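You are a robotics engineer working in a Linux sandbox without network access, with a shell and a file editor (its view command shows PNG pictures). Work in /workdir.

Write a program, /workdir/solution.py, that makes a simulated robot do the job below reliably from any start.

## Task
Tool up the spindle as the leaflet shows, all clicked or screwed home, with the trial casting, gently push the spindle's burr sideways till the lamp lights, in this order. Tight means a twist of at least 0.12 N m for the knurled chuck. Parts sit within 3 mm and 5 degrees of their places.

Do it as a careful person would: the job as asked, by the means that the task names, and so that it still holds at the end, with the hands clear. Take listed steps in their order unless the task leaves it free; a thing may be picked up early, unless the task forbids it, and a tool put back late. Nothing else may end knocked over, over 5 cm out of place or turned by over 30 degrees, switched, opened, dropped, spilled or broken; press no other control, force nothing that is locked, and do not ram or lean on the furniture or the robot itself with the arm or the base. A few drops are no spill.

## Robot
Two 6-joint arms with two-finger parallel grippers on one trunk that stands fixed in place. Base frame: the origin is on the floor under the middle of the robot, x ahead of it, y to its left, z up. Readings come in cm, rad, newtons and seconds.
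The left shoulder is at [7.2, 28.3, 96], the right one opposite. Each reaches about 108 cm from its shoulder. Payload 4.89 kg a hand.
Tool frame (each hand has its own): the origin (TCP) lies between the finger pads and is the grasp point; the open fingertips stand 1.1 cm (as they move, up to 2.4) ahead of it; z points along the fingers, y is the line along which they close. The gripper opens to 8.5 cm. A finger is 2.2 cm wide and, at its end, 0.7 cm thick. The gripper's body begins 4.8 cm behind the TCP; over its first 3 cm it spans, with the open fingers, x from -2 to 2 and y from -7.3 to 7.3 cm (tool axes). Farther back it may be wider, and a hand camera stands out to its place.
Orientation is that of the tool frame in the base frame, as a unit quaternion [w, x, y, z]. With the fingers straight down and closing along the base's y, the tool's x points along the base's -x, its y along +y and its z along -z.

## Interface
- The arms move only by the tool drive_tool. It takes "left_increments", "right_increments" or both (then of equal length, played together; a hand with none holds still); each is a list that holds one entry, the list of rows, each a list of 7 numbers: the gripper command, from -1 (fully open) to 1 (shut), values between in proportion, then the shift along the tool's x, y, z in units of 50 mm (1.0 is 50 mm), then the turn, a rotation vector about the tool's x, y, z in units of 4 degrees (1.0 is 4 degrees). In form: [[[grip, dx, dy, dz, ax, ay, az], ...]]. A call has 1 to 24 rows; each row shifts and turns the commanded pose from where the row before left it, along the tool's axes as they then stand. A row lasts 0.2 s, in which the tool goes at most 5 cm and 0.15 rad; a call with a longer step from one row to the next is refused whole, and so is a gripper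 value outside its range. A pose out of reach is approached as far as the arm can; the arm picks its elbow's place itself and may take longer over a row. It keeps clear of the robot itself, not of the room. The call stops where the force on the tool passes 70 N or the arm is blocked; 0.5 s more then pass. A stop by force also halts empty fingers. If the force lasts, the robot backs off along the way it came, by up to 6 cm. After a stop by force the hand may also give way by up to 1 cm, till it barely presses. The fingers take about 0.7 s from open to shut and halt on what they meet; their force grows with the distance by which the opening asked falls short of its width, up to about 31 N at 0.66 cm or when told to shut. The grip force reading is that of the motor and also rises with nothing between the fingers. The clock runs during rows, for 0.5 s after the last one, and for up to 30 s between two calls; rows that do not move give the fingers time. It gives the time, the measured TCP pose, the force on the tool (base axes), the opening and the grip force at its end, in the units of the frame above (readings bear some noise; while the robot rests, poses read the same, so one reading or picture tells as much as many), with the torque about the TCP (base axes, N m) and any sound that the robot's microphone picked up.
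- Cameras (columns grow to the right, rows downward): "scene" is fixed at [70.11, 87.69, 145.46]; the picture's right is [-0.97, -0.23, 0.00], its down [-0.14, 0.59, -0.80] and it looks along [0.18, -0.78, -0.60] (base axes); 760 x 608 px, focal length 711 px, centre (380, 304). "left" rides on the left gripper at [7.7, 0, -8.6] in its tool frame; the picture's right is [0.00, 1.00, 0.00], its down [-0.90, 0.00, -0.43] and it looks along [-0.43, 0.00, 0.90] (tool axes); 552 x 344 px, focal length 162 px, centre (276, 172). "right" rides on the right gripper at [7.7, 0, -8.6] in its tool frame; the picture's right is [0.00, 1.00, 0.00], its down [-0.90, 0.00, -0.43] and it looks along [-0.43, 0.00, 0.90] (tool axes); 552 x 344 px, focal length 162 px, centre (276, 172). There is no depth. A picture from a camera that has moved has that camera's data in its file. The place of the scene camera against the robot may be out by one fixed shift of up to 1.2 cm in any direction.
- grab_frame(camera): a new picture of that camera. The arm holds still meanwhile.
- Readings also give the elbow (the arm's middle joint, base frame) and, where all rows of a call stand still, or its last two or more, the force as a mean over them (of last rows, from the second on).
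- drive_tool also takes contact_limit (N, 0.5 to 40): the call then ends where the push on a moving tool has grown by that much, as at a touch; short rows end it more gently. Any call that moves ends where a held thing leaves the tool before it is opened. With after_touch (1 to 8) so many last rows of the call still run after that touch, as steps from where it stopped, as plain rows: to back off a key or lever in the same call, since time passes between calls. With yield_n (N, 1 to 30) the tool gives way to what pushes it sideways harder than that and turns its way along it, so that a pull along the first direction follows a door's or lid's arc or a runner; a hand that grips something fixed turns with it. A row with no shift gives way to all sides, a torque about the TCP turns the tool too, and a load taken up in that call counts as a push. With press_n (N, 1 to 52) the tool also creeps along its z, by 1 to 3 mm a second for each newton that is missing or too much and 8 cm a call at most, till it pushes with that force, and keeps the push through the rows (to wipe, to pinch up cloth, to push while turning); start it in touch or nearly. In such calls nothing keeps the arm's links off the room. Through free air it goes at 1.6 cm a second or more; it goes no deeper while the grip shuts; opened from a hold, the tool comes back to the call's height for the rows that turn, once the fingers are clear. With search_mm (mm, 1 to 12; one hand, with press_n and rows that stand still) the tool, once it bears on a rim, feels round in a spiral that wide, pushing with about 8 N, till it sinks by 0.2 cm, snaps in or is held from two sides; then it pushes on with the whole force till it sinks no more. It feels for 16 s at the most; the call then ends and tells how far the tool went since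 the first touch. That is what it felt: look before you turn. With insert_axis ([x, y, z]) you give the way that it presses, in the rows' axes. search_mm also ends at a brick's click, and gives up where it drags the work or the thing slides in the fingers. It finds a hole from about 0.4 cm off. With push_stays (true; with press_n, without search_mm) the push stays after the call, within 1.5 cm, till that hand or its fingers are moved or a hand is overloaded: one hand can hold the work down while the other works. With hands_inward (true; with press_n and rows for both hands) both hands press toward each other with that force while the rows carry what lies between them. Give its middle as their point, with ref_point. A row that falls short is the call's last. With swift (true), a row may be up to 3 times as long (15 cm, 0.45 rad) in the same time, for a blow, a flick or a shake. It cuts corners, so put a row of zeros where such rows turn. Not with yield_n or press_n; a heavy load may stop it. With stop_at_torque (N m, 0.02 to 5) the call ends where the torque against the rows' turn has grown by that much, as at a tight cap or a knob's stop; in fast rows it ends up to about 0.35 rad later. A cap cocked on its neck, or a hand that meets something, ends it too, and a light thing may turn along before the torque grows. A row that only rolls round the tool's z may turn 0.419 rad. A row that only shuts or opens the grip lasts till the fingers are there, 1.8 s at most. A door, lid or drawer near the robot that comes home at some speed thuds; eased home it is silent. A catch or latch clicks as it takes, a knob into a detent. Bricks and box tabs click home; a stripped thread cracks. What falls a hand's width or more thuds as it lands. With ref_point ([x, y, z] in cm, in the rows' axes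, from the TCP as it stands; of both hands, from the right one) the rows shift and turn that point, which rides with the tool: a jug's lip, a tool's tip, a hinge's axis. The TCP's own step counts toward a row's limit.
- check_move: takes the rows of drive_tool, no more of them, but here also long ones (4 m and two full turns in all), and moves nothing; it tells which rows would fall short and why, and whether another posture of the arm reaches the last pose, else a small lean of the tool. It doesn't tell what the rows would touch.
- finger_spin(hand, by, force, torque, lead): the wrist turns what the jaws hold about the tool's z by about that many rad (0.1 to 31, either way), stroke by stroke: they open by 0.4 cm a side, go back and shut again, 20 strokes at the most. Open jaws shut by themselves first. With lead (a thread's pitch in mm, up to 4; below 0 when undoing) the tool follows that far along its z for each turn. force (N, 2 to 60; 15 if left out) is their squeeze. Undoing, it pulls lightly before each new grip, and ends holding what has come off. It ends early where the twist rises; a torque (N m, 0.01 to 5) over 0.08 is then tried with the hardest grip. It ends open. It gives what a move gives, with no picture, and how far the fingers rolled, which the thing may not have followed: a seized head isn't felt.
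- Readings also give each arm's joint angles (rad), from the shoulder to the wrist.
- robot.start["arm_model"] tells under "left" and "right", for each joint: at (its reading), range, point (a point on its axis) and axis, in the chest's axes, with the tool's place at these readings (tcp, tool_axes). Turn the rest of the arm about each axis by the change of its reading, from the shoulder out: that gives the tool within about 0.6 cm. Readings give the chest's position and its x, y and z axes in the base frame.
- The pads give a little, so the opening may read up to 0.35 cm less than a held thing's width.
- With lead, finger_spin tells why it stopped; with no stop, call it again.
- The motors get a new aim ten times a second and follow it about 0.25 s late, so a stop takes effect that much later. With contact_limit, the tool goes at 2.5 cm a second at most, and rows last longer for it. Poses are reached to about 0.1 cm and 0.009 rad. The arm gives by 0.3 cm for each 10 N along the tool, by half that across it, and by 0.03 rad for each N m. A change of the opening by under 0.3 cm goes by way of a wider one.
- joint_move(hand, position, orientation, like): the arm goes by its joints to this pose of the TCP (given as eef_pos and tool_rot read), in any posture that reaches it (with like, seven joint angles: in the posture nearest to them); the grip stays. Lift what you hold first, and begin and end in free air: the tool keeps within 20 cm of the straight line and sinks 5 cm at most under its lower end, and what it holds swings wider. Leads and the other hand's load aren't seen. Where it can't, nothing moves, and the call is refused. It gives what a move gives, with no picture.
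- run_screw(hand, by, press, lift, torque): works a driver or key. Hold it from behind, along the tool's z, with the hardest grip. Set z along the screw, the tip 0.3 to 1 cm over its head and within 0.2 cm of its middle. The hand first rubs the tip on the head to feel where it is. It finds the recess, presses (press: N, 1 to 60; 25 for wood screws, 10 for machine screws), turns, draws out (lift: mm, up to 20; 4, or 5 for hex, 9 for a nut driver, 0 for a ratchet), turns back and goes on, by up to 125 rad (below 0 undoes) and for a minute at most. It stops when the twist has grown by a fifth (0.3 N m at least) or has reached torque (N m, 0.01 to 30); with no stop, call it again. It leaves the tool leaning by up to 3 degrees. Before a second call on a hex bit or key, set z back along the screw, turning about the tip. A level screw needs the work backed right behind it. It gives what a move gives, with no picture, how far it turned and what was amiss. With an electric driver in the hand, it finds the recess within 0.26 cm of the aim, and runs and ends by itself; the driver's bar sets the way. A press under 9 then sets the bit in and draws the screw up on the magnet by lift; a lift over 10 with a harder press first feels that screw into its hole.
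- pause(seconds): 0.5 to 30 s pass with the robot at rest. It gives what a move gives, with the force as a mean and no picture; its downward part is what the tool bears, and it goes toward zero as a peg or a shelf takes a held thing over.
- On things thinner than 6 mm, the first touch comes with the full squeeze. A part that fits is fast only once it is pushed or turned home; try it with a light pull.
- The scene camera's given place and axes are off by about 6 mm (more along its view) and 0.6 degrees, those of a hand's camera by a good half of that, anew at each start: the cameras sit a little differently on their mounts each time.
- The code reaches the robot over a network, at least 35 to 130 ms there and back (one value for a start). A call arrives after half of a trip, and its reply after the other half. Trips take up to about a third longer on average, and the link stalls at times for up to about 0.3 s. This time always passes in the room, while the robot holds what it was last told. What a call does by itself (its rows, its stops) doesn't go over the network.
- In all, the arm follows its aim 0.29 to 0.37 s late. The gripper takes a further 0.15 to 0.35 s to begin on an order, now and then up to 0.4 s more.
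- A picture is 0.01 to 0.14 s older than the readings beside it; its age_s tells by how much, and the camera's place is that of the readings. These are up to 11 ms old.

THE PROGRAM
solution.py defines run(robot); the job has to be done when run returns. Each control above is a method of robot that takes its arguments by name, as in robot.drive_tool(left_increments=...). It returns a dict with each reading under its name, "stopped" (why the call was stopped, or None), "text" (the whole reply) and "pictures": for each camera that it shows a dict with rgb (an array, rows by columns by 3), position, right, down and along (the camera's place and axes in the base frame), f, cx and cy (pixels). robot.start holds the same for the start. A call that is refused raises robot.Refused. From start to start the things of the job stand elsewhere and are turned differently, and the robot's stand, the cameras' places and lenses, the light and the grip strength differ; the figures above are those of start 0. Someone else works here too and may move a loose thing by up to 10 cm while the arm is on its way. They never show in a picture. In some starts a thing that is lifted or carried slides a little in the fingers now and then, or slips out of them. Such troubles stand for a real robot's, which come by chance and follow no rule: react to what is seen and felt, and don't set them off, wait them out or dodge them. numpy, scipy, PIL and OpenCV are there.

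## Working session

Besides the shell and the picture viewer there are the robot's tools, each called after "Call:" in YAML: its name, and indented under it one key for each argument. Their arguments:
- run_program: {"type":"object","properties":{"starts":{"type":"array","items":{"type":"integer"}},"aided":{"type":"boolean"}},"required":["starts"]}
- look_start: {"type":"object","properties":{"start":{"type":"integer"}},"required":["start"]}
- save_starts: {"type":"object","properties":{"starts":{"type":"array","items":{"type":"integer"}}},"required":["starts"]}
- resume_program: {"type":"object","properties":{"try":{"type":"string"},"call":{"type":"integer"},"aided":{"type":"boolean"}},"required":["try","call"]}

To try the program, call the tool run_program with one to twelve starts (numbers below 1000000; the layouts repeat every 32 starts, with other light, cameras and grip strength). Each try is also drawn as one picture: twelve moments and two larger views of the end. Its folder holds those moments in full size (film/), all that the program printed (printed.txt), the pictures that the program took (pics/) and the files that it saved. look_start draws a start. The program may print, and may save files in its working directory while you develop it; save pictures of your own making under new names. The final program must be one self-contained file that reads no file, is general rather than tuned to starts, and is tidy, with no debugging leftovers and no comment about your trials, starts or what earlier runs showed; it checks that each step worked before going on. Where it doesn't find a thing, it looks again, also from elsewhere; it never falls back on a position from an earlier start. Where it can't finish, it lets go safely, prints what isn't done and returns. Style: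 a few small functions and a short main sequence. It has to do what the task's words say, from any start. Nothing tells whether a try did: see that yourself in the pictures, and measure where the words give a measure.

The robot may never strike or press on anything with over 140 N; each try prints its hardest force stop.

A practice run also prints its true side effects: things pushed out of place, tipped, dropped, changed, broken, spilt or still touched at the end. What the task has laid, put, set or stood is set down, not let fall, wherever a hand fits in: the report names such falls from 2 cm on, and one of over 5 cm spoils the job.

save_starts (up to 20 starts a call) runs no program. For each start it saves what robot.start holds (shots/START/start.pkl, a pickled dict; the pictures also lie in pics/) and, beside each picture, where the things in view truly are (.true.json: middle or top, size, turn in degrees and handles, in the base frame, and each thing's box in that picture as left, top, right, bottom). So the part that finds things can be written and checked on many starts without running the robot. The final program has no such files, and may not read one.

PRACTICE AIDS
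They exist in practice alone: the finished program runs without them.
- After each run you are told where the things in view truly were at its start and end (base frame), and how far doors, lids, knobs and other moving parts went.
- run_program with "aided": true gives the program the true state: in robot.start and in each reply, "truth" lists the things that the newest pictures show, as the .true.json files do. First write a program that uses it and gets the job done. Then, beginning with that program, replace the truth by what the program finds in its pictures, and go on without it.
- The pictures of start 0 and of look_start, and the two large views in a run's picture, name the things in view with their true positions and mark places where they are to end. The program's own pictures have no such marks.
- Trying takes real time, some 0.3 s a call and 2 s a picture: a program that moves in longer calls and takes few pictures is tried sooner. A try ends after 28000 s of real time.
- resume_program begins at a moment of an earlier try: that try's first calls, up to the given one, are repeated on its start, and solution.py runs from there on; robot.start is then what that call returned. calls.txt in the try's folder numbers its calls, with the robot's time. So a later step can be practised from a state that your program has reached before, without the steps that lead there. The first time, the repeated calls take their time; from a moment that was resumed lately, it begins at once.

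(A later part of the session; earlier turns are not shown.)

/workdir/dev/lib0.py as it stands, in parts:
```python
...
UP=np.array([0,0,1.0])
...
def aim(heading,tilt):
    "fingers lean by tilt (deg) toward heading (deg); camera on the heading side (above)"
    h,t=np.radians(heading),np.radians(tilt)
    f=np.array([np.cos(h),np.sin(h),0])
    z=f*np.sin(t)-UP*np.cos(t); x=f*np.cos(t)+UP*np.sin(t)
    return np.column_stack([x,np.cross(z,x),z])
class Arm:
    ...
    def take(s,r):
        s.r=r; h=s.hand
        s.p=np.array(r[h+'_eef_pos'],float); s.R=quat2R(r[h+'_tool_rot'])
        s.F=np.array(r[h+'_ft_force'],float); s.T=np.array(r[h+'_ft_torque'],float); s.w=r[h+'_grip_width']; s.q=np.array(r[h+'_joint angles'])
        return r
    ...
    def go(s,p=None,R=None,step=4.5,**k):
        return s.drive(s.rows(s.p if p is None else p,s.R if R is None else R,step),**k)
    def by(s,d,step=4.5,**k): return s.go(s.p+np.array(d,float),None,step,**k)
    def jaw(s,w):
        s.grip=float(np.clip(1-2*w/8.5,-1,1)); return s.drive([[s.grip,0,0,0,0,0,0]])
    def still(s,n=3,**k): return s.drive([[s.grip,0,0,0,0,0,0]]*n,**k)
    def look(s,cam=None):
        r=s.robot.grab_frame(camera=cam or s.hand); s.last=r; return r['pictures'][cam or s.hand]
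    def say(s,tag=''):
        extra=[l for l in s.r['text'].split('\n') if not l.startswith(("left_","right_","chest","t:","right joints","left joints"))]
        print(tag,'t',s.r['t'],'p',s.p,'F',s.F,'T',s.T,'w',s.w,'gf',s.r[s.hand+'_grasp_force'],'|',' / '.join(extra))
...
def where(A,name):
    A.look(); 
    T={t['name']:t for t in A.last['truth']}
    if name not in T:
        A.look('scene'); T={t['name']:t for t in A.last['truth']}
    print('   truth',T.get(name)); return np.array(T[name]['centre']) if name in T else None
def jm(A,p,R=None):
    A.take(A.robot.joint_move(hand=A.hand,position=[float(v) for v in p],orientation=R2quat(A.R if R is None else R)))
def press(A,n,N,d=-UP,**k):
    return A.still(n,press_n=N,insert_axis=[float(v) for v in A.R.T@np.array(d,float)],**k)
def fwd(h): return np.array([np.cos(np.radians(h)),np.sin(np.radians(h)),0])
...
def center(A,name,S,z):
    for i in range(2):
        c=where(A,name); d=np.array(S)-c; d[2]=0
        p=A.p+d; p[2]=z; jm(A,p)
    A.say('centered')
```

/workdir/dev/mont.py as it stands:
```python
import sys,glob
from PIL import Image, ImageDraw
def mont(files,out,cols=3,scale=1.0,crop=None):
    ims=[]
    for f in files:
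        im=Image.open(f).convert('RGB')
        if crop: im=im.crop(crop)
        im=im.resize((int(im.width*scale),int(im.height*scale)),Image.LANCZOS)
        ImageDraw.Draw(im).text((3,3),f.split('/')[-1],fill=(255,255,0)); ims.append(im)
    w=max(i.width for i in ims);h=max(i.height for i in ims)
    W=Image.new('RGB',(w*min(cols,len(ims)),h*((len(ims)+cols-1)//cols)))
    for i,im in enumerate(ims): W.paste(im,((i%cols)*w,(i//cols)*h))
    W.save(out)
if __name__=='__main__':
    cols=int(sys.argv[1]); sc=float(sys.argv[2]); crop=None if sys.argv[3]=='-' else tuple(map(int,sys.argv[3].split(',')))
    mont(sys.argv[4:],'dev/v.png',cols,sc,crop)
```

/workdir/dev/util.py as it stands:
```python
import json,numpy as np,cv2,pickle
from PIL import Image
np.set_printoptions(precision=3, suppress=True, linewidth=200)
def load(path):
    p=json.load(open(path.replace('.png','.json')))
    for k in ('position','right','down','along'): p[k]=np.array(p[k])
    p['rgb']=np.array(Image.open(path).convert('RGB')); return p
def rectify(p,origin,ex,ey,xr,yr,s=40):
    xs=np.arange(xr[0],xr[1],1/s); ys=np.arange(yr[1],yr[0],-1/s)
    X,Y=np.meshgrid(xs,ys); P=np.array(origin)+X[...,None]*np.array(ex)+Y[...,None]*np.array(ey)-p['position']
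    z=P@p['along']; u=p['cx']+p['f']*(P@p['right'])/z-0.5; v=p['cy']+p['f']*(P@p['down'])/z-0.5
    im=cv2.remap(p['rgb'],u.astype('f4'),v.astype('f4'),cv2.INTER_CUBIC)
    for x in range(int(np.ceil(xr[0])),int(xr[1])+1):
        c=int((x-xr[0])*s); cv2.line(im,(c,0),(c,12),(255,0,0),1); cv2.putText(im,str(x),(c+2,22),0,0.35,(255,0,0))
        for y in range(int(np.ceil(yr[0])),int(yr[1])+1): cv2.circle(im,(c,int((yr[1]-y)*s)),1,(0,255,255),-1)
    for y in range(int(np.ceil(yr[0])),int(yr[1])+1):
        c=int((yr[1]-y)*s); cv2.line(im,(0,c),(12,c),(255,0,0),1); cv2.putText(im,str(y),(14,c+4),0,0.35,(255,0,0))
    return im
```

View /workdir/dev/v.png

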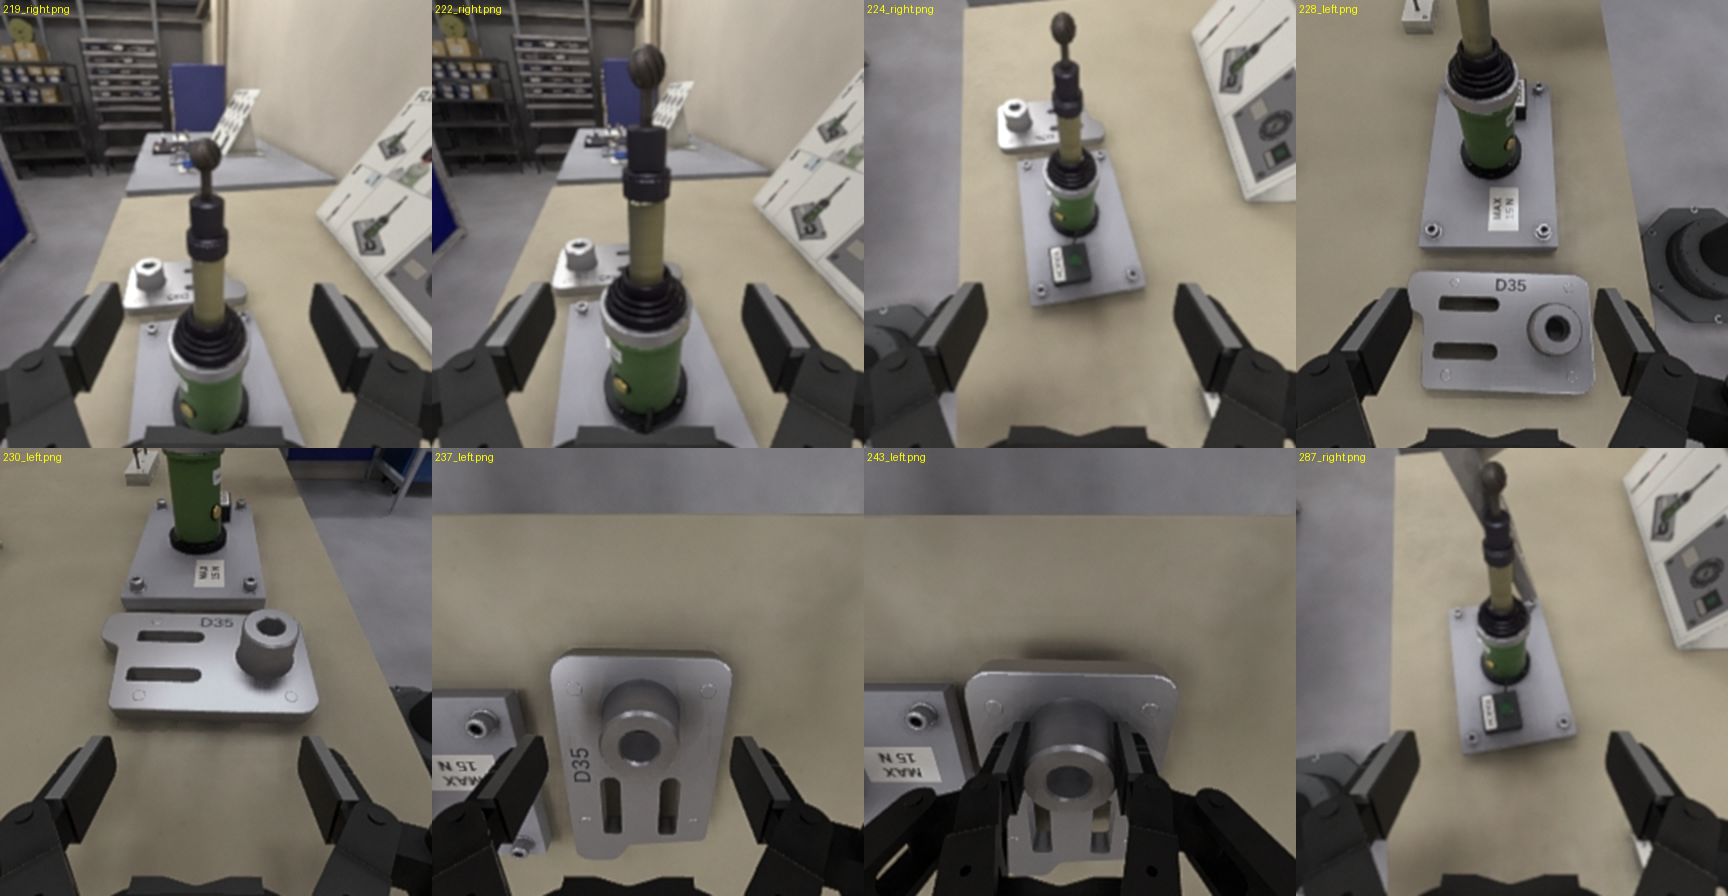

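```bash
cd /workdir; python3 - <<'E'
import sys; sys.path.insert(0,'dev')
from util import *
d='runs/013_start1/pics/'
a=rectify(load(d+'228_left.png'),[74,26.6,75.4],[1,0,0],[0,1,0],(-10,10),(-7,7),40)
b=rectify(load(d+'230_left.png'),[69,26.7,0],[1,0,0],[0,0,1],(-5,5),(68,82),40)
c=rectify(load(d+'222_right.png'),[75,8,0],[0.985,-0.174,0],[0,0,1],(-4,4),(82,99),50)
e=rectify(load('runs/012_start1/pics/191_right.png'),[74.2,-25.1,0],[0,1,0],[0,0,1],(-3,3),(72,81),60)
W=np.zeros((860,1650,3),'u1'); W[:a.shape[0],:800]=a; W[:b.shape[0],810:1210]=b; W[:c.shape[0],1220:1620]=c
Image.fromarray(W).save('dev/v.png')
E
cat > dev/e11.py <<'E'
def run(robot):
    A=Arm(robot,'right'); A.grip=-1
    S=np.array([75,8,0.])
    L=Arm(robot,'left'); L.grip=-1
    R=aim(180,0); b=np.array([69,26.7,0])
    L.go(b+UP*100,R); L.say(); L.go(b+UP*100,aim(-90,45)); L.say(); L.go(b+[4,0,88],aim(-90,45)); L.say(); L.go(b+[4,10,80],aim(-90,60)); L.say(); L.go(b+[4,10,100],aim(-90,45)); L.say()
    R=aim(-90,0); L.go(b+UP*100,R); L.say()
    L.go(b+UP*85,R); c=where(L,'trial casting'); jm(L,b+UP*80,R); L.look(); jm(L,b+UP*78,R); L.take(robot.pause(seconds=1)); L.say('tare')
    L.jaw(0); L.say('shut'); L.by([0,0,3],step=1); L.still(4); L.say('lift'); where(L,'trial casting')
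    L.go(b+UP*100.5); L.go(S+[0,7.3,100.5]); jm(L,S+[0,6.8,100.5],R); L.still(5); L.say('ready'); where(L,'trial casting'); A.look()
    for i in range(12):
        jm(L,L.p+[0,-0.2,0],R); L.still(4); L.say('push'); A.look(); L.look(); print([ (t['name'],t['now']) for t in A.last['truth']+L.last['truth'] if 'now' in t])
        if L.F[1]>9: break
    L.look('scene')
    L.by([0,3,0],step=1); L.say('back'); A.look(); where(L,'trial casting')
E
cat dev/lib0.py dev/e11.py > solution.py
```

```text
(no output)
```

View /workdir/dev/v.png

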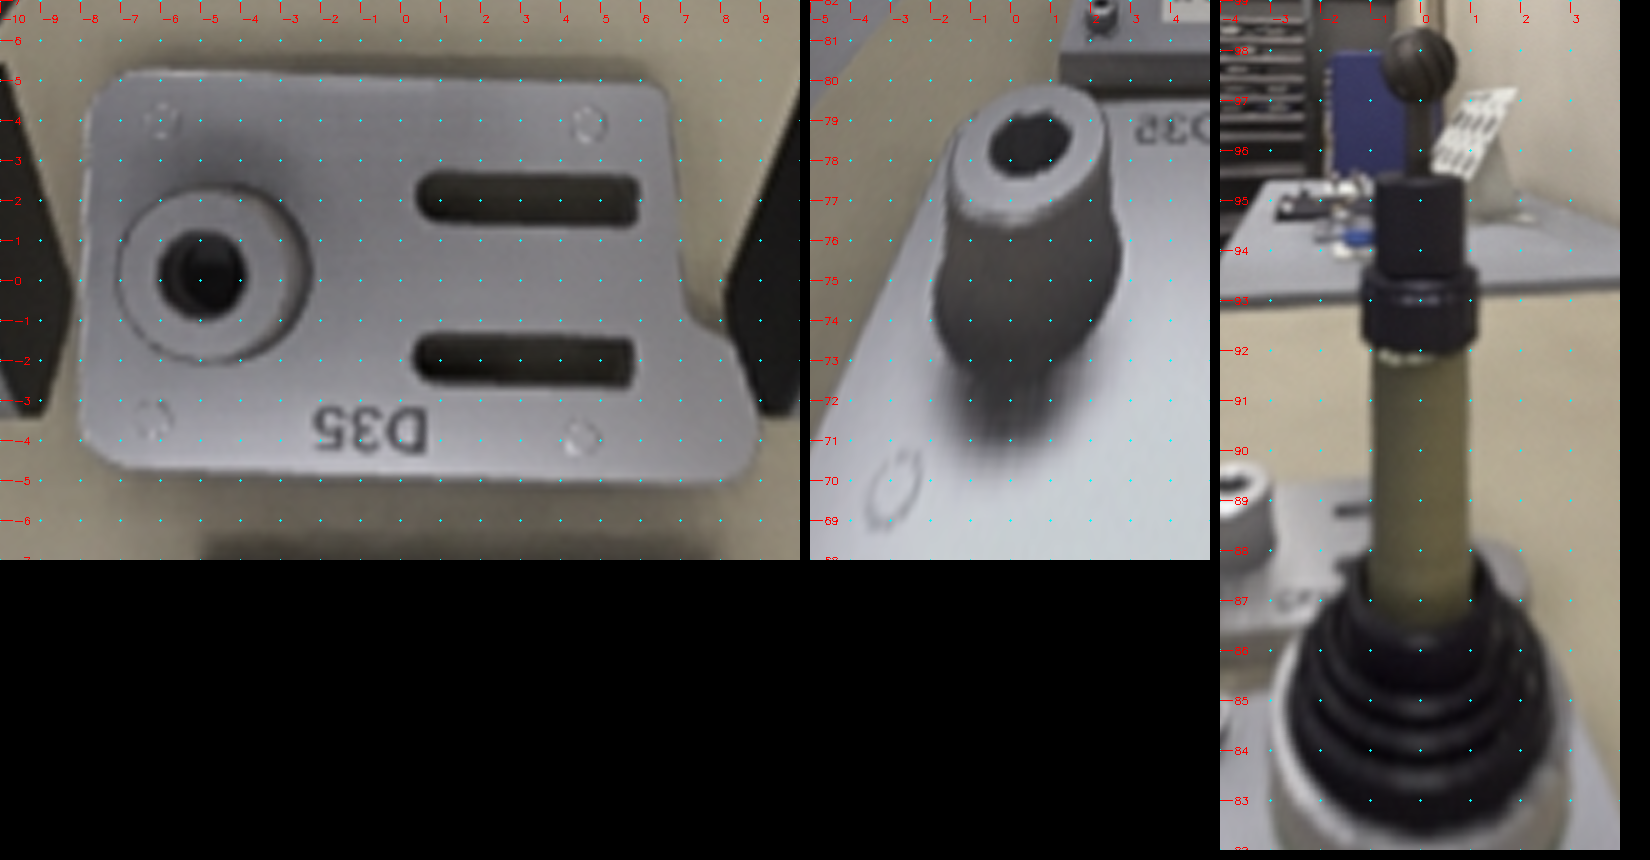

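Call:
resume_program:
  try: "runs/013_start1"
  call: 187
  aided: true

```text
start 1: the program ran to its end; ended at 401 s after 74 calls; force stops 0; side effects: none; picture: runs/014_start1/film.png
truly, at the start (base frame, cm): rubber boot middle [75.3, -12.7, 75.6], turned 40.0 degrees; clamp ring middle [95.4, -8.4, 74.5], turned -51.0 degrees; knurled chuck middle [66.3, -28.7, 75.6], turned -77.0 degrees; round burr middle [74.2, -25.1, 76.4], turned -161.0 degrees; trial casting middle [74.0, 26.6, 76.3], turned 179.0 degrees; test spindle middle [75.0, 8.0, 79.4], turned -90.0 degrees; test spindle nose middle [75.0, 8.0, 88.5], turned to 0.0 degrees (shut -4.0, open 4.0); barrel burr middle [86.5, -25.0, 76.8], turned -90.0 degrees; test spindle gimbal middle [75.0, 8.0, 84.6], turned to 0.0 degrees (shut -4.0, open 4.0); tapered burr middle [86.5, -17.0, 76.9], turned -90.0 degrees
truly, at the end (base frame, cm): rubber boot middle [75.0, 8.0, 85.5], turned 40.0 degrees; clamp ring middle [75.0, 8.0, 84.5], turned -21.0 degrees; knurled chuck middle [75.0, 8.0, 93.5], turned -72.0 degrees; round burr middle [75.0, 8.0, 95.7], turned -161.0 degrees; trial casting middle [79.8, 16.1, 98.7], turned 179.0 degrees; test spindle middle [75.0, 8.0, 79.4], turned -90.0 degrees; test spindle nose middle [75.0, 8.0, 88.5], turned to 0.0 degrees (shut -4.0, open 4.0); leaflet middle [112.6, 25.9, 87.3], turned -100.0 degrees
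truly, parts that move: test spindle nose turns from -4 (shut) to 4 (open) degrees: 0 at the start, -0.4 to 0 on the way, 0 at the end; test spindle gimbal turns from -4 (shut) to 4 (open) degrees: 0 at the start, 0 to 0 on the way, 0 at the end
.0 | stops so far: 1
   truth {'name': 'trial casting', 'centre': [80.0, 14.7, 98.8], 'size': [17.0, 10.0, 4.6], 'yaw': 179.0, 'tilt': 0, 'foot_top_z': [96.5, 101.2], 'handles': [[75.0, 14.8, 99.9]]}
push t 368.6 p [ 75.03  14.62 100.44] F [-0.7  0.6 -5.9] T [0.04 0.23 0.02] w 4.1 gf 35.0 | stops so far: 1
[('test spindle nose', -0.0), ('test spindle nose', -0.0)]
push t 371.3 p [ 75.06  14.4  100.42] F [-0.3  0.  -6.1] T [ 0.02  0.26 -0.01] w 4.1 gf 34.9 | stops so far: 1
[('test spindle nose', -0.0), ('test spindle nose', -0.0)]
push t 374.1 p [ 75.    14.21 100.41] F [-0.5 -0.3 -6.4] T [-0.02  0.22 -0.04] w 4.1 gf 35.1 | stops so far: 1
[('test spindle nose', -0.0), ('test spindle nose', -0.0)]
push t 376.8 p [ 74.97  14.03 100.38] F [-0.4  1.2 -6.8] T [ 0.02  0.23 -0.03] w 4.1 gf 35.1 | stops so far: 1
[('test spindle nose', -0.0), ('test spindle nose', -0.0)]
push t 379.6 p [ 74.91  13.86 100.36] F [ 0.3 -0.4 -6.3] T [0.02 0.24 0.01] w 4.1 gf 34.5 | stops so far: 1
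[('test spindle nose', -0.0), ('test spindle nose', -0.0)]
push t 382.4 p [ 74.88  13.68 100.37] F [ 0.2  1.2 -4.7] T [0.07 0.21 0.02] w 4.1 gf 34.5 | stops so far: 1
[('test spindle nose', -0.1), ('test spindle nose', -0.1)]
push t 385.1 p [ 74.84  13.55 100.37] F [ 0.8  2.5 -5.3] T [0.05 0.21 0.03] w 4.1 gf 34.8 | stops so far: 1
[('test spindle nose', -0.2), ('test spindle nose', -0.2)]
push t 387.9 p [ 74.83  13.45 100.36] F [ 0.9  4.5 -5.7] T [0.1  0.23 0.03] w 4.1 gf 35.0 | stops so far: 1
[('test spindle nose', -0.3), ('test spindle nose', -0.3)]
push t 390.6 p [ 74.8   13.37 100.38] F [ 1.3  3.7 -6.4] T [0.11 0.18 0.03] w 4.1 gf 34.7 | stops so far: 1
[('test spindle nose', -0.3), ('test spindle nose', -0.3)]
push t 393.4 p [ 74.79  13.33 100.38] F [ 1.2  5.7 -6.6] T [0.13 0.2  0.03] w 4.1 gf 34.2 | stops so far: 1
[('test spindle nose', -0.4), ('test spindle nose', -0.4)]
push t 396.1 p [ 74.79  13.3  100.39] F [-0.2  5.6 -6.1] T [0.11 0.25 0.07] w 4.1 gf 34.7 | stops so far: 1
[('test spindle nose', -0.4), ('test spindle nose', -0.4)]
push t 398.9 p [ 74.79  13.3  100.39] F [ 0.9  5.4 -6. ] T [0.16 0.21 0.06] w 4.1 gf 35.1 | stops so far: 1
[('test spindle nose', -0.4), ('test spindle nose', -0.4)]
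back t 400.6 p [ 74.77  16.16 100.32] F [ 0.1 -0.2 -6.4] T [0.03 0.24 0.  ] w 4.1 gf 34.2 | stops so far: 1
   truth {'name': 'trial casting', 'centre': [79.8, 16.1, 98.7], 'size': [17.0, 10.0, 4.6], 'yaw': 179.0, 'tilt': 0, 'foot_top_z': [96.3, 101.0], 'handles': [[74.8, 16.2, 99.7]]}
```

```bash
cd /workdir; d=runs/014_start1; head -9 $d/printed.txt | cut -c1-330; tail -60 $d/calls.txt | head -8 | tr '\n' ';'; R=($(ls $d/pics/*right.png | tail -14)); L=($(ls $d/pics/*left.png | tail -13)); python3 dev/mont.py 5 1.6 170,0,380,230 ${R[5]} ${R[7]} ${R[8]} ${R[9]} ${R[12]} ${L[4]} ${L[6]} ${L[7]} ${L[8]} ${L[11]}
```

```text
 t 339.2 p [ 69.24  26.4  100.19] F [ 0.7 -0.5 -0.1] T [ 0.   -0.03 -0.02] w 8.53 gf 0.1 | stops so far: 1
 t 342.5 p [68.85 27.02 99.9 ] F [-0.2 -0.2  0. ] T [-0.03  0.    0.01] w 8.53 gf 0.1 | stops so far: 1
 t 343.9 p [72.87 26.64 88.27] F [ 1.  -0.2 -0.7] T [0.02 0.04 0.  ] w 8.53 gf 0.0 | stops so far: 1
 t 345.3 p [73.12 36.97 79.73] F [1.2 0.8 0. ] T [-0.03 -0.04  0.03] w 8.53 gf 0.2 | stops so far: 1
 t 347.0 p [72.93 36.38 99.85] F [ 0.4  0.  -0.9] T [ 0.    0.07 -0.01] w 8.53 gf 0.1 | stops so far: 1
 t 349.0 p [ 69.06  26.8  100.  ] F [-0.4  0.3 -0.1] T [ 0.   -0.01 -0.01] w 8.53 gf 0.0 | stops so far: 1
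   truth {'name': 'trial casting', 'centre': [74.0, 26.6, 76.3], 'size': [17.0, 10.0, 4.6], 'yaw': 179.0, 'tilt': 0, 'foot_top_z': [74.0, 78.6], 'handles': [[69.0, 26.7, 77.4]]}
tare t 354.5 p [69.02 26.7  78.01] F [ 0.3 -0.4  0.6] T [-0.01  0.02  0.01] w 8.53 gf 0.1 | stops so far: 1
shut t 356.9 p [69.01 26.7  78.  ] F [ 0.5  0.1 -0.1] T [-0.04  0.29 -0.01] w 4.1 gf 35.2 | stops so far: 1
202 359.9 s drive_tool;203 359.9 s grab_frame;204 361.7 s drive_tool;205 363.1 s drive_tool;206 364.1 s joint_move;207 365.8 s drive_tool;208 365.9 s grab_frame;209 366.1 s grab_frame;
```

View /workdir/dev/v.png

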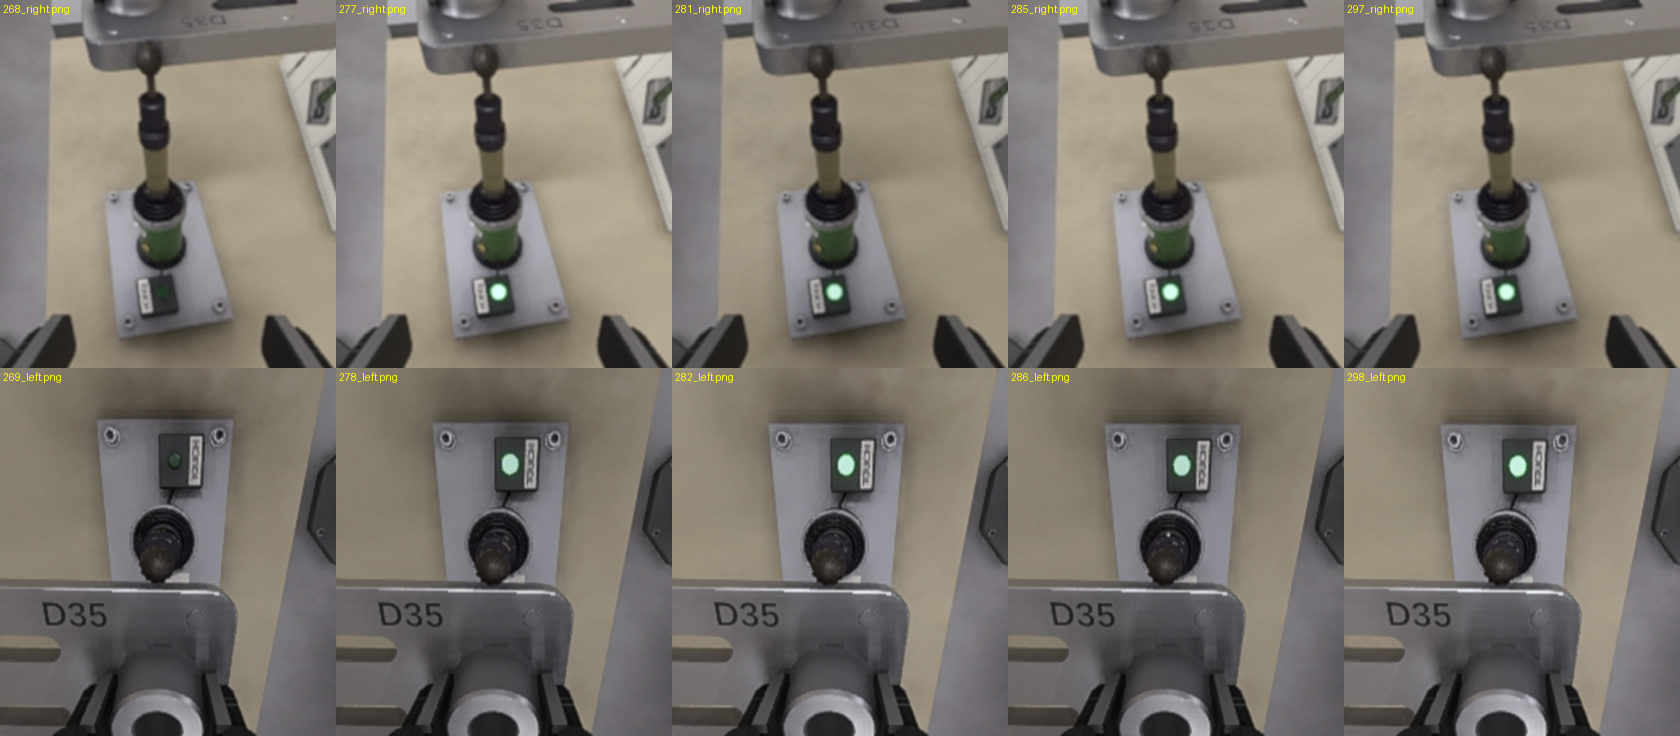

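```bash
cd /workdir; sed -n '183,187p' runs/013_start1/calls.txt | tr '\n' ';'; sed -n '160,168p' runs/012_start1/calls.txt | tr '\n' ';';  sed -n '112,120p' runs/010_start1/calls.txt | tr '\n' ';'; sed -n '76,84p' runs/010_start1/calls.txt | tr '\n' ';'; cat > dev/e12.py <<'E'
def run(robot):
    A=Arm(robot,'right'); A.grip=-1; A.say()
    S=np.array([75,8,0.])
    A.go(S-fwd(80)*5+UP*84,aim(80,85)); A.say(); print(A.q); A.go([73,-8,95],aim(80,50)); A.say(); print(A.q)
E
cat dev/lib0.py dev/e12.py > solution.py
```

```text
183 334.3 s grab_frame;184 335.4 s drive_tool;185 335.5 s grab_frame;186 337.3 s drive_tool;187 337.4 s grab_frame;160 305.3 s drive_tool;161 305.4 s grab_frame;162 307.2 s drive_tool;163 309.6 s drive_tool;164 310.6 s joint_move;165 310.8 s grab_frame;166 311.7 s joint_move;167 311.8 s grab_frame;168 312.8 s joint_move;112 135.3 s grab_frame;113 136.9 s drive_tool;114 139.4 s drive_tool;115 140.4 s joint_move;116 140.5 s grab_frame;117 141.5 s joint_move;118 141.6 s grab_frame;119 142.6 s joint_move;120 144.6 s drive_tool;76 94.1 s joint_move;77 94.2 s grab_frame;78 95.2 s joint_move;79 95.3 s grab_frame;80 96.3 s joint_move;81 99.5 s drive_tool;82 99.6 s grab_frame;83 100.6 s joint_move;84 100.7 s grab_frame;
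```

Call:
resume_program:
  try: "runs/013_start1"
  call: 183
  aided: true

```text
start 1: the program ran to its end; ended at 338 s after 2 calls; force stops 0; side effects: none; picture: runs/015_start1/film.png
truly, at the start (base frame, cm): rubber boot middle [75.3, -12.7, 75.6], turned 40.0 degrees; clamp ring middle [95.4, -8.4, 74.5], turned -51.0 degrees; knurled chuck middle [66.3, -28.7, 75.6], turned -77.0 degrees; round burr middle [74.2, -25.1, 76.4], turned -161.0 degrees; trial casting middle [74.0, 26.6, 76.3], turned 179.0 degrees; test spindle middle [75.0, 8.0, 79.4], turned -90.0 degrees; test spindle nose middle [75.0, 8.0, 88.5], turned to 0.0 degrees (shut -4.0, open 4.0); barrel burr middle [86.5, -25.0, 76.8], turned -90.0 degrees; test spindle gimbal middle [75.0, 8.0, 84.6], turned to 0.0 degrees (shut -4.0, open 4.0); tapered burr middle [86.5, -17.0, 76.9], turned -90.0 degrees
truly, at the end (base frame, cm): rubber boot middle [75.0, 8.0, 85.5], turned 40.0 degrees; clamp ring middle [75.0, 8.0, 84.5], turned -21.0 degrees; knurled chuck middle [75.0, 8.0, 93.5], turned -72.0 degrees; round burr middle [75.0, 8.0, 95.7], turned -161.0 degrees; trial casting middle [74.0, 26.6, 76.3], turned 179.0 degrees; test spindle middle [75.0, 8.0, 79.4], turned -90.0 degrees; test spindle nose middle [75.0, 8.0, 88.5], turned to -0.0 degrees (shut -4.0, open 4.0)
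truly, parts that move: test spindle nose turns from -4 (shut) to 4 (open) degrees: 0 at the start, 0 to 0 on the way, -0 at the end; test spindle gimbal turns from -4 (shut) to 4 (open) degrees: 0 at the start, 0 to 0 on the way, 0 at the end
 t 334.3 p [74.65  3.09 91.91] F [-0.7  1.5  0.1] T [0.01 0.01 0.01] w 8.52 gf 0.1 | taken
 t 335.4 p [74.25  3.15 88.47] F [-0.2  0.3  0.1] T [0.03 0.01 0.02] w 8.52 gf 0.0 | the right forearm leant on something, up to 48 N / stops so far: 1 / stopped in row 2 (right hand): the arm was blocked (forearm on something outside); the commanded pose is now the measured one
[0.12 1.19 0.   1.29 3.79 0.31 2.88]
 t 337.5 p [73.17 -8.12 94.96] F [-0.1 -0.8  0.5] T [-0.01  0.01 -0.01] w 8.52 gf 0.1 | the right forearm leant on something, up to 15 N / stops so far: 1
[0.04 0.58 0.   1.63 2.46 0.72 1.9 ]
```

```bash
cd /workdir; cat > dev/e13.py <<'E'
def run(robot):
    A=Arm(robot,'right'); A.grip=1
    p0=np.array([75.0,8.0,101.3]); R=aim(180,0)
    for d in ([0,0.3],[0,0.2],[0.2,0],[0,0.15],[0.15,0],[0,0.1],[0.1,0]):
        jm(A,p0+[*d,0],R); s=A.p-p0
        press(A,10,3); print(d,s,end=' '); A.say('press'); where(A,'round burr')
        A.by([0,0,2],step=0.5)
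E
cat dev/lib0.py dev/e13.py > solution.py
```

```text
(no output)
```

Call:
resume_program:
  try: "runs/012_start1"
  call: 168
  aided: true

```text
start 1: the program ran to its end; ended at 351 s after 28 calls; force stops 0; side effects: none; picture: runs/016_start1/film.png
truly, at the start (base frame, cm): rubber boot middle [75.3, -12.7, 75.6], turned 40.0 degrees; clamp ring middle [95.4, -8.4, 74.5], turned -51.0 degrees; knurled chuck middle [66.3, -28.7, 75.6], turned -77.0 degrees; round burr middle [74.2, -25.1, 76.4], turned -161.0 degrees; trial casting middle [74.0, 26.6, 76.3], turned 179.0 degrees; test spindle middle [75.0, 8.0, 79.4], turned -90.0 degrees; test spindle nose middle [75.0, 8.0, 88.5], turned to 0.0 degrees (shut -4.0, open 4.0); barrel burr middle [86.5, -25.0, 76.8], turned -90.0 degrees; test spindle gimbal middle [75.0, 8.0, 84.6], turned to 0.0 degrees (shut -4.0, open 4.0); tapered burr middle [86.5, -17.0, 76.9], turned -90.0 degrees
truly, at the end (base frame, cm): rubber boot middle [75.0, 8.0, 85.5], turned 40.0 degrees; clamp ring middle [75.0, 8.0, 84.5], turned -21.0 degrees; knurled chuck middle [75.0, 8.0, 93.5], turned -72.0 degrees; round burr middle [74.1, 2.6, 77.8], turned -173.0 degrees; trial casting middle [74.0, 26.6, 76.3], turned 179.0 degrees; test spindle middle [75.0, 8.0, 79.4], turned -90.0 degrees; test spindle nose middle [75.0, 8.0, 88.5], turned to 0.0 degrees (shut -4.0, open 4.0); tapered burr middle [86.5, -17.0, 76.9], turned -90.0 degrees; barrel burr middle [86.5, -25.0, 76.8], turned -90.0 degrees
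truly, parts that move: test spindle nose turns from -4 (shut) to 4 (open) degrees: 0 at the start, 0 to 0 on the way, 0 at the end; test spindle gimbal turns from -4 (shut) to 4 (open) degrees: 0 at the start, 0 to 0 on the way, 0 at the end
[0, 0.3] [-0.05  0.34  0.01] press t 316.6 p [ 75.     8.33 100.06] F [-0.3 -0.2 -0.2] T [ 0.01 -0.02 -0.01] w 0.0 gf 28.4 | 
   truth {'name': 'round burr', 'centre': [74.1, 2.6, 77.8], 'size': [1.6, 1.6, 4.8], 'yaw': -173.0, 'tilt': 77, 'foot_top_z': [76.2, 79.5]}
[0, 0.2] [0.01 0.2  0.06] press t 322.1 p [ 74.98   8.22 100.09] F [1.  0.  1.1] T [-0.03 -0.01  0.  ] w 0.0 gf 27.8 | 
   truth {'name': 'round burr', 'centre': [74.1, 2.6, 77.8], 'size': [1.6, 1.6, 4.8], 'yaw': -173.0, 'tilt': 77, 'foot_top_z': [76.2, 79.5]}
[0.2, 0] [ 0.15 -0.01  0.02] press t 327.6 p [ 75.24   7.97 100.07] F [ 0.3 -0.2  1.1] T [0.01 0.   0.03] w 0.0 gf 27.7 | 
   truth {'name': 'round burr', 'centre': [74.1, 2.6, 77.8], 'size': [1.6, 1.6, 4.8], 'yaw': -173.0, 'tilt': 77, 'foot_top_z': [76.2, 79.5]}
[0, 0.15] [0.   0.14 0.09] press t 333.0 p [ 74.97   8.13 100.04] F [-0.1  1.1  1. ] T [ 0.02 -0.03  0.01] w 0.0 gf 28.4 | 
   truth {'name': 'round burr', 'centre': [74.1, 2.6, 77.8], 'size': [1.6, 1.6, 4.8], 'yaw': -173.0, 'tilt': 77, 'foot_top_z': [76.2, 79.5]}
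[0.15, 0] [0.17 0.01 0.02] press t 338.4 p [ 75.15   8.   100.  ] F [0.5 0.7 0.2] T [-0.02  0.   -0.02] w 0.0 gf 28.9 | 
   truth {'name': 'round burr', 'centre': [74.1, 2.6, 77.8], 'size': [1.6, 1.6, 4.8], 'yaw': -173.0, 'tilt': 77, 'foot_top_z': [76.2, 79.5]}
[0, 0.1] [-0.05  0.05  0.  ] press t 343.9 p [ 74.97   8.11 100.06] F [ 0.2 -0.5 -0.1] T [-0.03  0.02  0.02] w 0.0 gf 28.1 | 
   truth {'name': 'round burr', 'centre': [74.1, 2.6, 77.8], 'size': [1.6, 1.6, 4.8], 'yaw': -173.0, 'tilt': 77, 'foot_top_z': [76.2, 79.5]}
[0.1, 0] [ 0.11  0.01 -0.01] press t 349.4 p [ 75.09   8.03 100.07] F [ 0.1 -0.7  0.1] T [-0.01 -0.02  0.  ] w 0.0 gf 28.2 | 
   truth {'name': 'round burr', 'centre': [74.1, 2.6, 77.8], 'size': [1.6, 1.6, 4.8], 'yaw': -173.0, 'tilt': 77, 'foot_top_z': [76.2, 79.5]}
```

```bash
cd /workdir; cat > dev/e14.py <<'E'
def run(robot):
    A=Arm(robot,'right'); A.grip=1
    S=np.array([75,8,0.]); center(A,'knurled chuck',S,95.7)
    p0=A.p.copy(); R=aim(70,45); f=fwd(70); l=fwd(160)
    for d in (0.35*l,0.25*l,0.2*l,0.15*l,0.1*l):
        jm(A,p0+d,R); s=A.p-p0
        press(A,10,3); print(s,end=' '); A.say('press'); where(A,'knurled chuck')
        A.by([0,0,1.5],step=0.3,contact_limit=6); A.say('lift')
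E
cat dev/lib0.py dev/e14.py > solution.py
```

```text
(no output)
```

Call:
resume_program:
  try: "runs/010_start1"
  call: 119
  aided: true

```text
start 1: the program crashed; ended at 142 s after 2 calls; force stops 2, the hardest at 92 N; side effects: ts chuck on the floor; ts chuck was dropped, not set down; picture: runs/017_start1/film.png
truly, at the start (base frame, cm): rubber boot middle [75.3, -12.7, 75.6], turned 40.0 degrees; clamp ring middle [95.4, -8.4, 74.5], turned -51.0 degrees; knurled chuck middle [66.3, -28.7, 75.6], turned -77.0 degrees; round burr middle [74.2, -25.1, 76.4], turned -161.0 degrees; trial casting middle [74.0, 26.6, 76.3], turned 179.0 degrees; test spindle middle [75.0, 8.0, 79.4], turned -90.0 degrees; test spindle nose middle [75.0, 8.0, 88.5], turned to 0.0 degrees (shut -4.0, open 4.0); barrel burr middle [86.5, -25.0, 76.8], turned -90.0 degrees; test spindle gimbal middle [75.0, 8.0, 84.6], turned to 0.0 degrees (shut -4.0, open 4.0); tapered burr middle [86.5, -17.0, 76.9], turned -90.0 degrees
truly, at the end (base frame, cm): rubber boot middle [75.0, 8.0, 85.5], turned 40.0 degrees; clamp ring middle [95.6, -8.3, 74.5], turned -52.0 degrees; knurled chuck middle [-120.8, -66.1, 1.2], turned -10.0 degrees; round burr middle [74.2, -25.1, 76.4], turned -161.0 degrees; trial casting middle [74.0, 26.6, 76.3], turned 179.0 degrees; test spindle middle [75.0, 8.0, 79.4], turned -90.0 degrees; test spindle nose middle [75.0, 8.0, 88.5], turned to 0.0 degrees (shut -4.0, open 4.0); leaflet middle [112.6, 25.9, 87.3], turned -100.0 degrees
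truly, parts that move: test spindle nose turns from -4 (shut) to 4 (open) degrees: 0 at the start, -1.1 to 0 on the way, 0 at the end; test spindle gimbal turns from -4 (shut) to 4 (open) degrees: 0 at the start, 0 to 2.5 on the way, 0 at the end
   truth {'name': 'knurled chuck', 'centre': [-120.8, -66.1, 1.2], 'size': [2.4, 2.4, 3.2], 'yaw': -10.0, 'tilt': 98, 'foot_top_z': [-0.3, 2.6]}
Traceback (most recent call last):
  File "solution.py", line 86, in run
    S=np.array([75,8,0.]); center(A,'knurled chuck',S,95.7)
                           ~~~~~~^^^^^^^^^^^^^^^^^^^^^^^^^^
  File "solution.py", line 82, in center
    p=A.p+d; p[2]=z; jm(A,p)
                     ~~^^^^^
  File "solution.py", line 62, in jm
    A.take(A.robot.joint_move(hand=A.hand,position=[float(v) for v in p],orientation=R2quat(A.R if R is None else R)))
           ~~~~~~~~~~~~~~~~~~^^^^^^^^^^^^^^^^^^^^^^^^^^^^^^^^^^^^^^^^^^^^^^^^^^^^^^^^^^^^^^^^^^^^^^^^^^^^^^^^^^^^^^^^
Refused: it found no way there; nothing moved
```

```bash
cd /workdir; ls runs/016_start1/film runs/017_start1/film runs/016_start1/pics | tr '\n' ' ' | cut -c1-1500; echo; sed -n '160,174p' runs/016_start1/calls.txt | tr '\n' ';'; echo; sed -n '60,121p' runs/017_start1/calls.txt | tr '\n' ';' | sed 's/drive_tool/D/g; s/grab_frame/G/g'
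```

```text
runs/016_start1/film: 00_283s.png 01_283s.png 02_301s.png 03_301s.png 04_301s.png 05_318s.png 06_318s.png 07_336s.png 08_336s.png 09_336s.png 10_351s.png 11_351s.png  runs/016_start1/pics: 206_right.json 206_right.png 211_right.json 211_right.png 215_right.json 215_right.png 219_right.json 219_right.png 224_right.json 224_right.png 228_right.json 228_right.png 232_right.json 232_right.png  runs/017_start1/film: 00_0s.png 01_14s.png 02_26s.png 03_37s.png 04_49s.png 05_62s.png 06_81s.png 07_92s.png 08_103s.png 09_117s.png 10_130s.png 11_142s.png 

160 305.2 s drive_tool;161 305.3 s grab_frame;162 307.1 s drive_tool;163 309.7 s drive_tool;164 310.7 s joint_move;165 310.8 s grab_frame;166 311.8 s joint_move;167 311.9 s grab_frame;168 312.9 s joint_move;169 313.9 s joint_move;170 316.6 s drive_tool;171 316.8 s grab_frame;172 318.4 s drive_tool;173 319.3 s joint_move;174 322.1 s drive_tool;
60 78.5 s D;61 80.5 s D;62 82.1 s D;63 82.1 s G;64 83.3 s D;65 83.4 s G;66 84.4 s joint_move;67 84.5 s G;68 86.1 s D;69 86.2 s G;70 88.3 s D;71 88.3 s G;72 89.3 s D;73 89.4 s G;74 91.5 s D;75 93.5 s D;76 94.5 s joint_move;77 94.6 s G;78 95.6 s joint_move;79 95.7 s G;80 96.6 s joint_move;81 98.0 s D;82 98.1 s G;83 99.3 s joint_move;84 99.4 s G;85 100.6 s joint_move;86 103.0 s D;87 105.3 s D;88 107.7 s D;89 107.8 s G;90 110.2 s D;91 112.5 s D;92 114.8 s D;93 117.2 s D;94 117.3 s G;95 120.5 s D;96 122.0 s D;97 122.1 s G;98 122.2 s G;99 123.8 s D;100 126.5 s D;101 128.1 s D;102 128.2 s G;103 129.2 s D;104 129.3 s G;105 130.4 s joint_move;106 130.5 s G;107 132.1 s D;108 132.2 s G;109 134.2 s D;110 134.3 s G;111 135.3 s D;112 135.4 s G;113 137.0 s D;114 137.7 s D;115 139.6 s joint_move;116 139.7 s G;117 140.6 s joint_move;118 140.7 s G;119 141.7 s joint_move;120 141.8 s G;
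```

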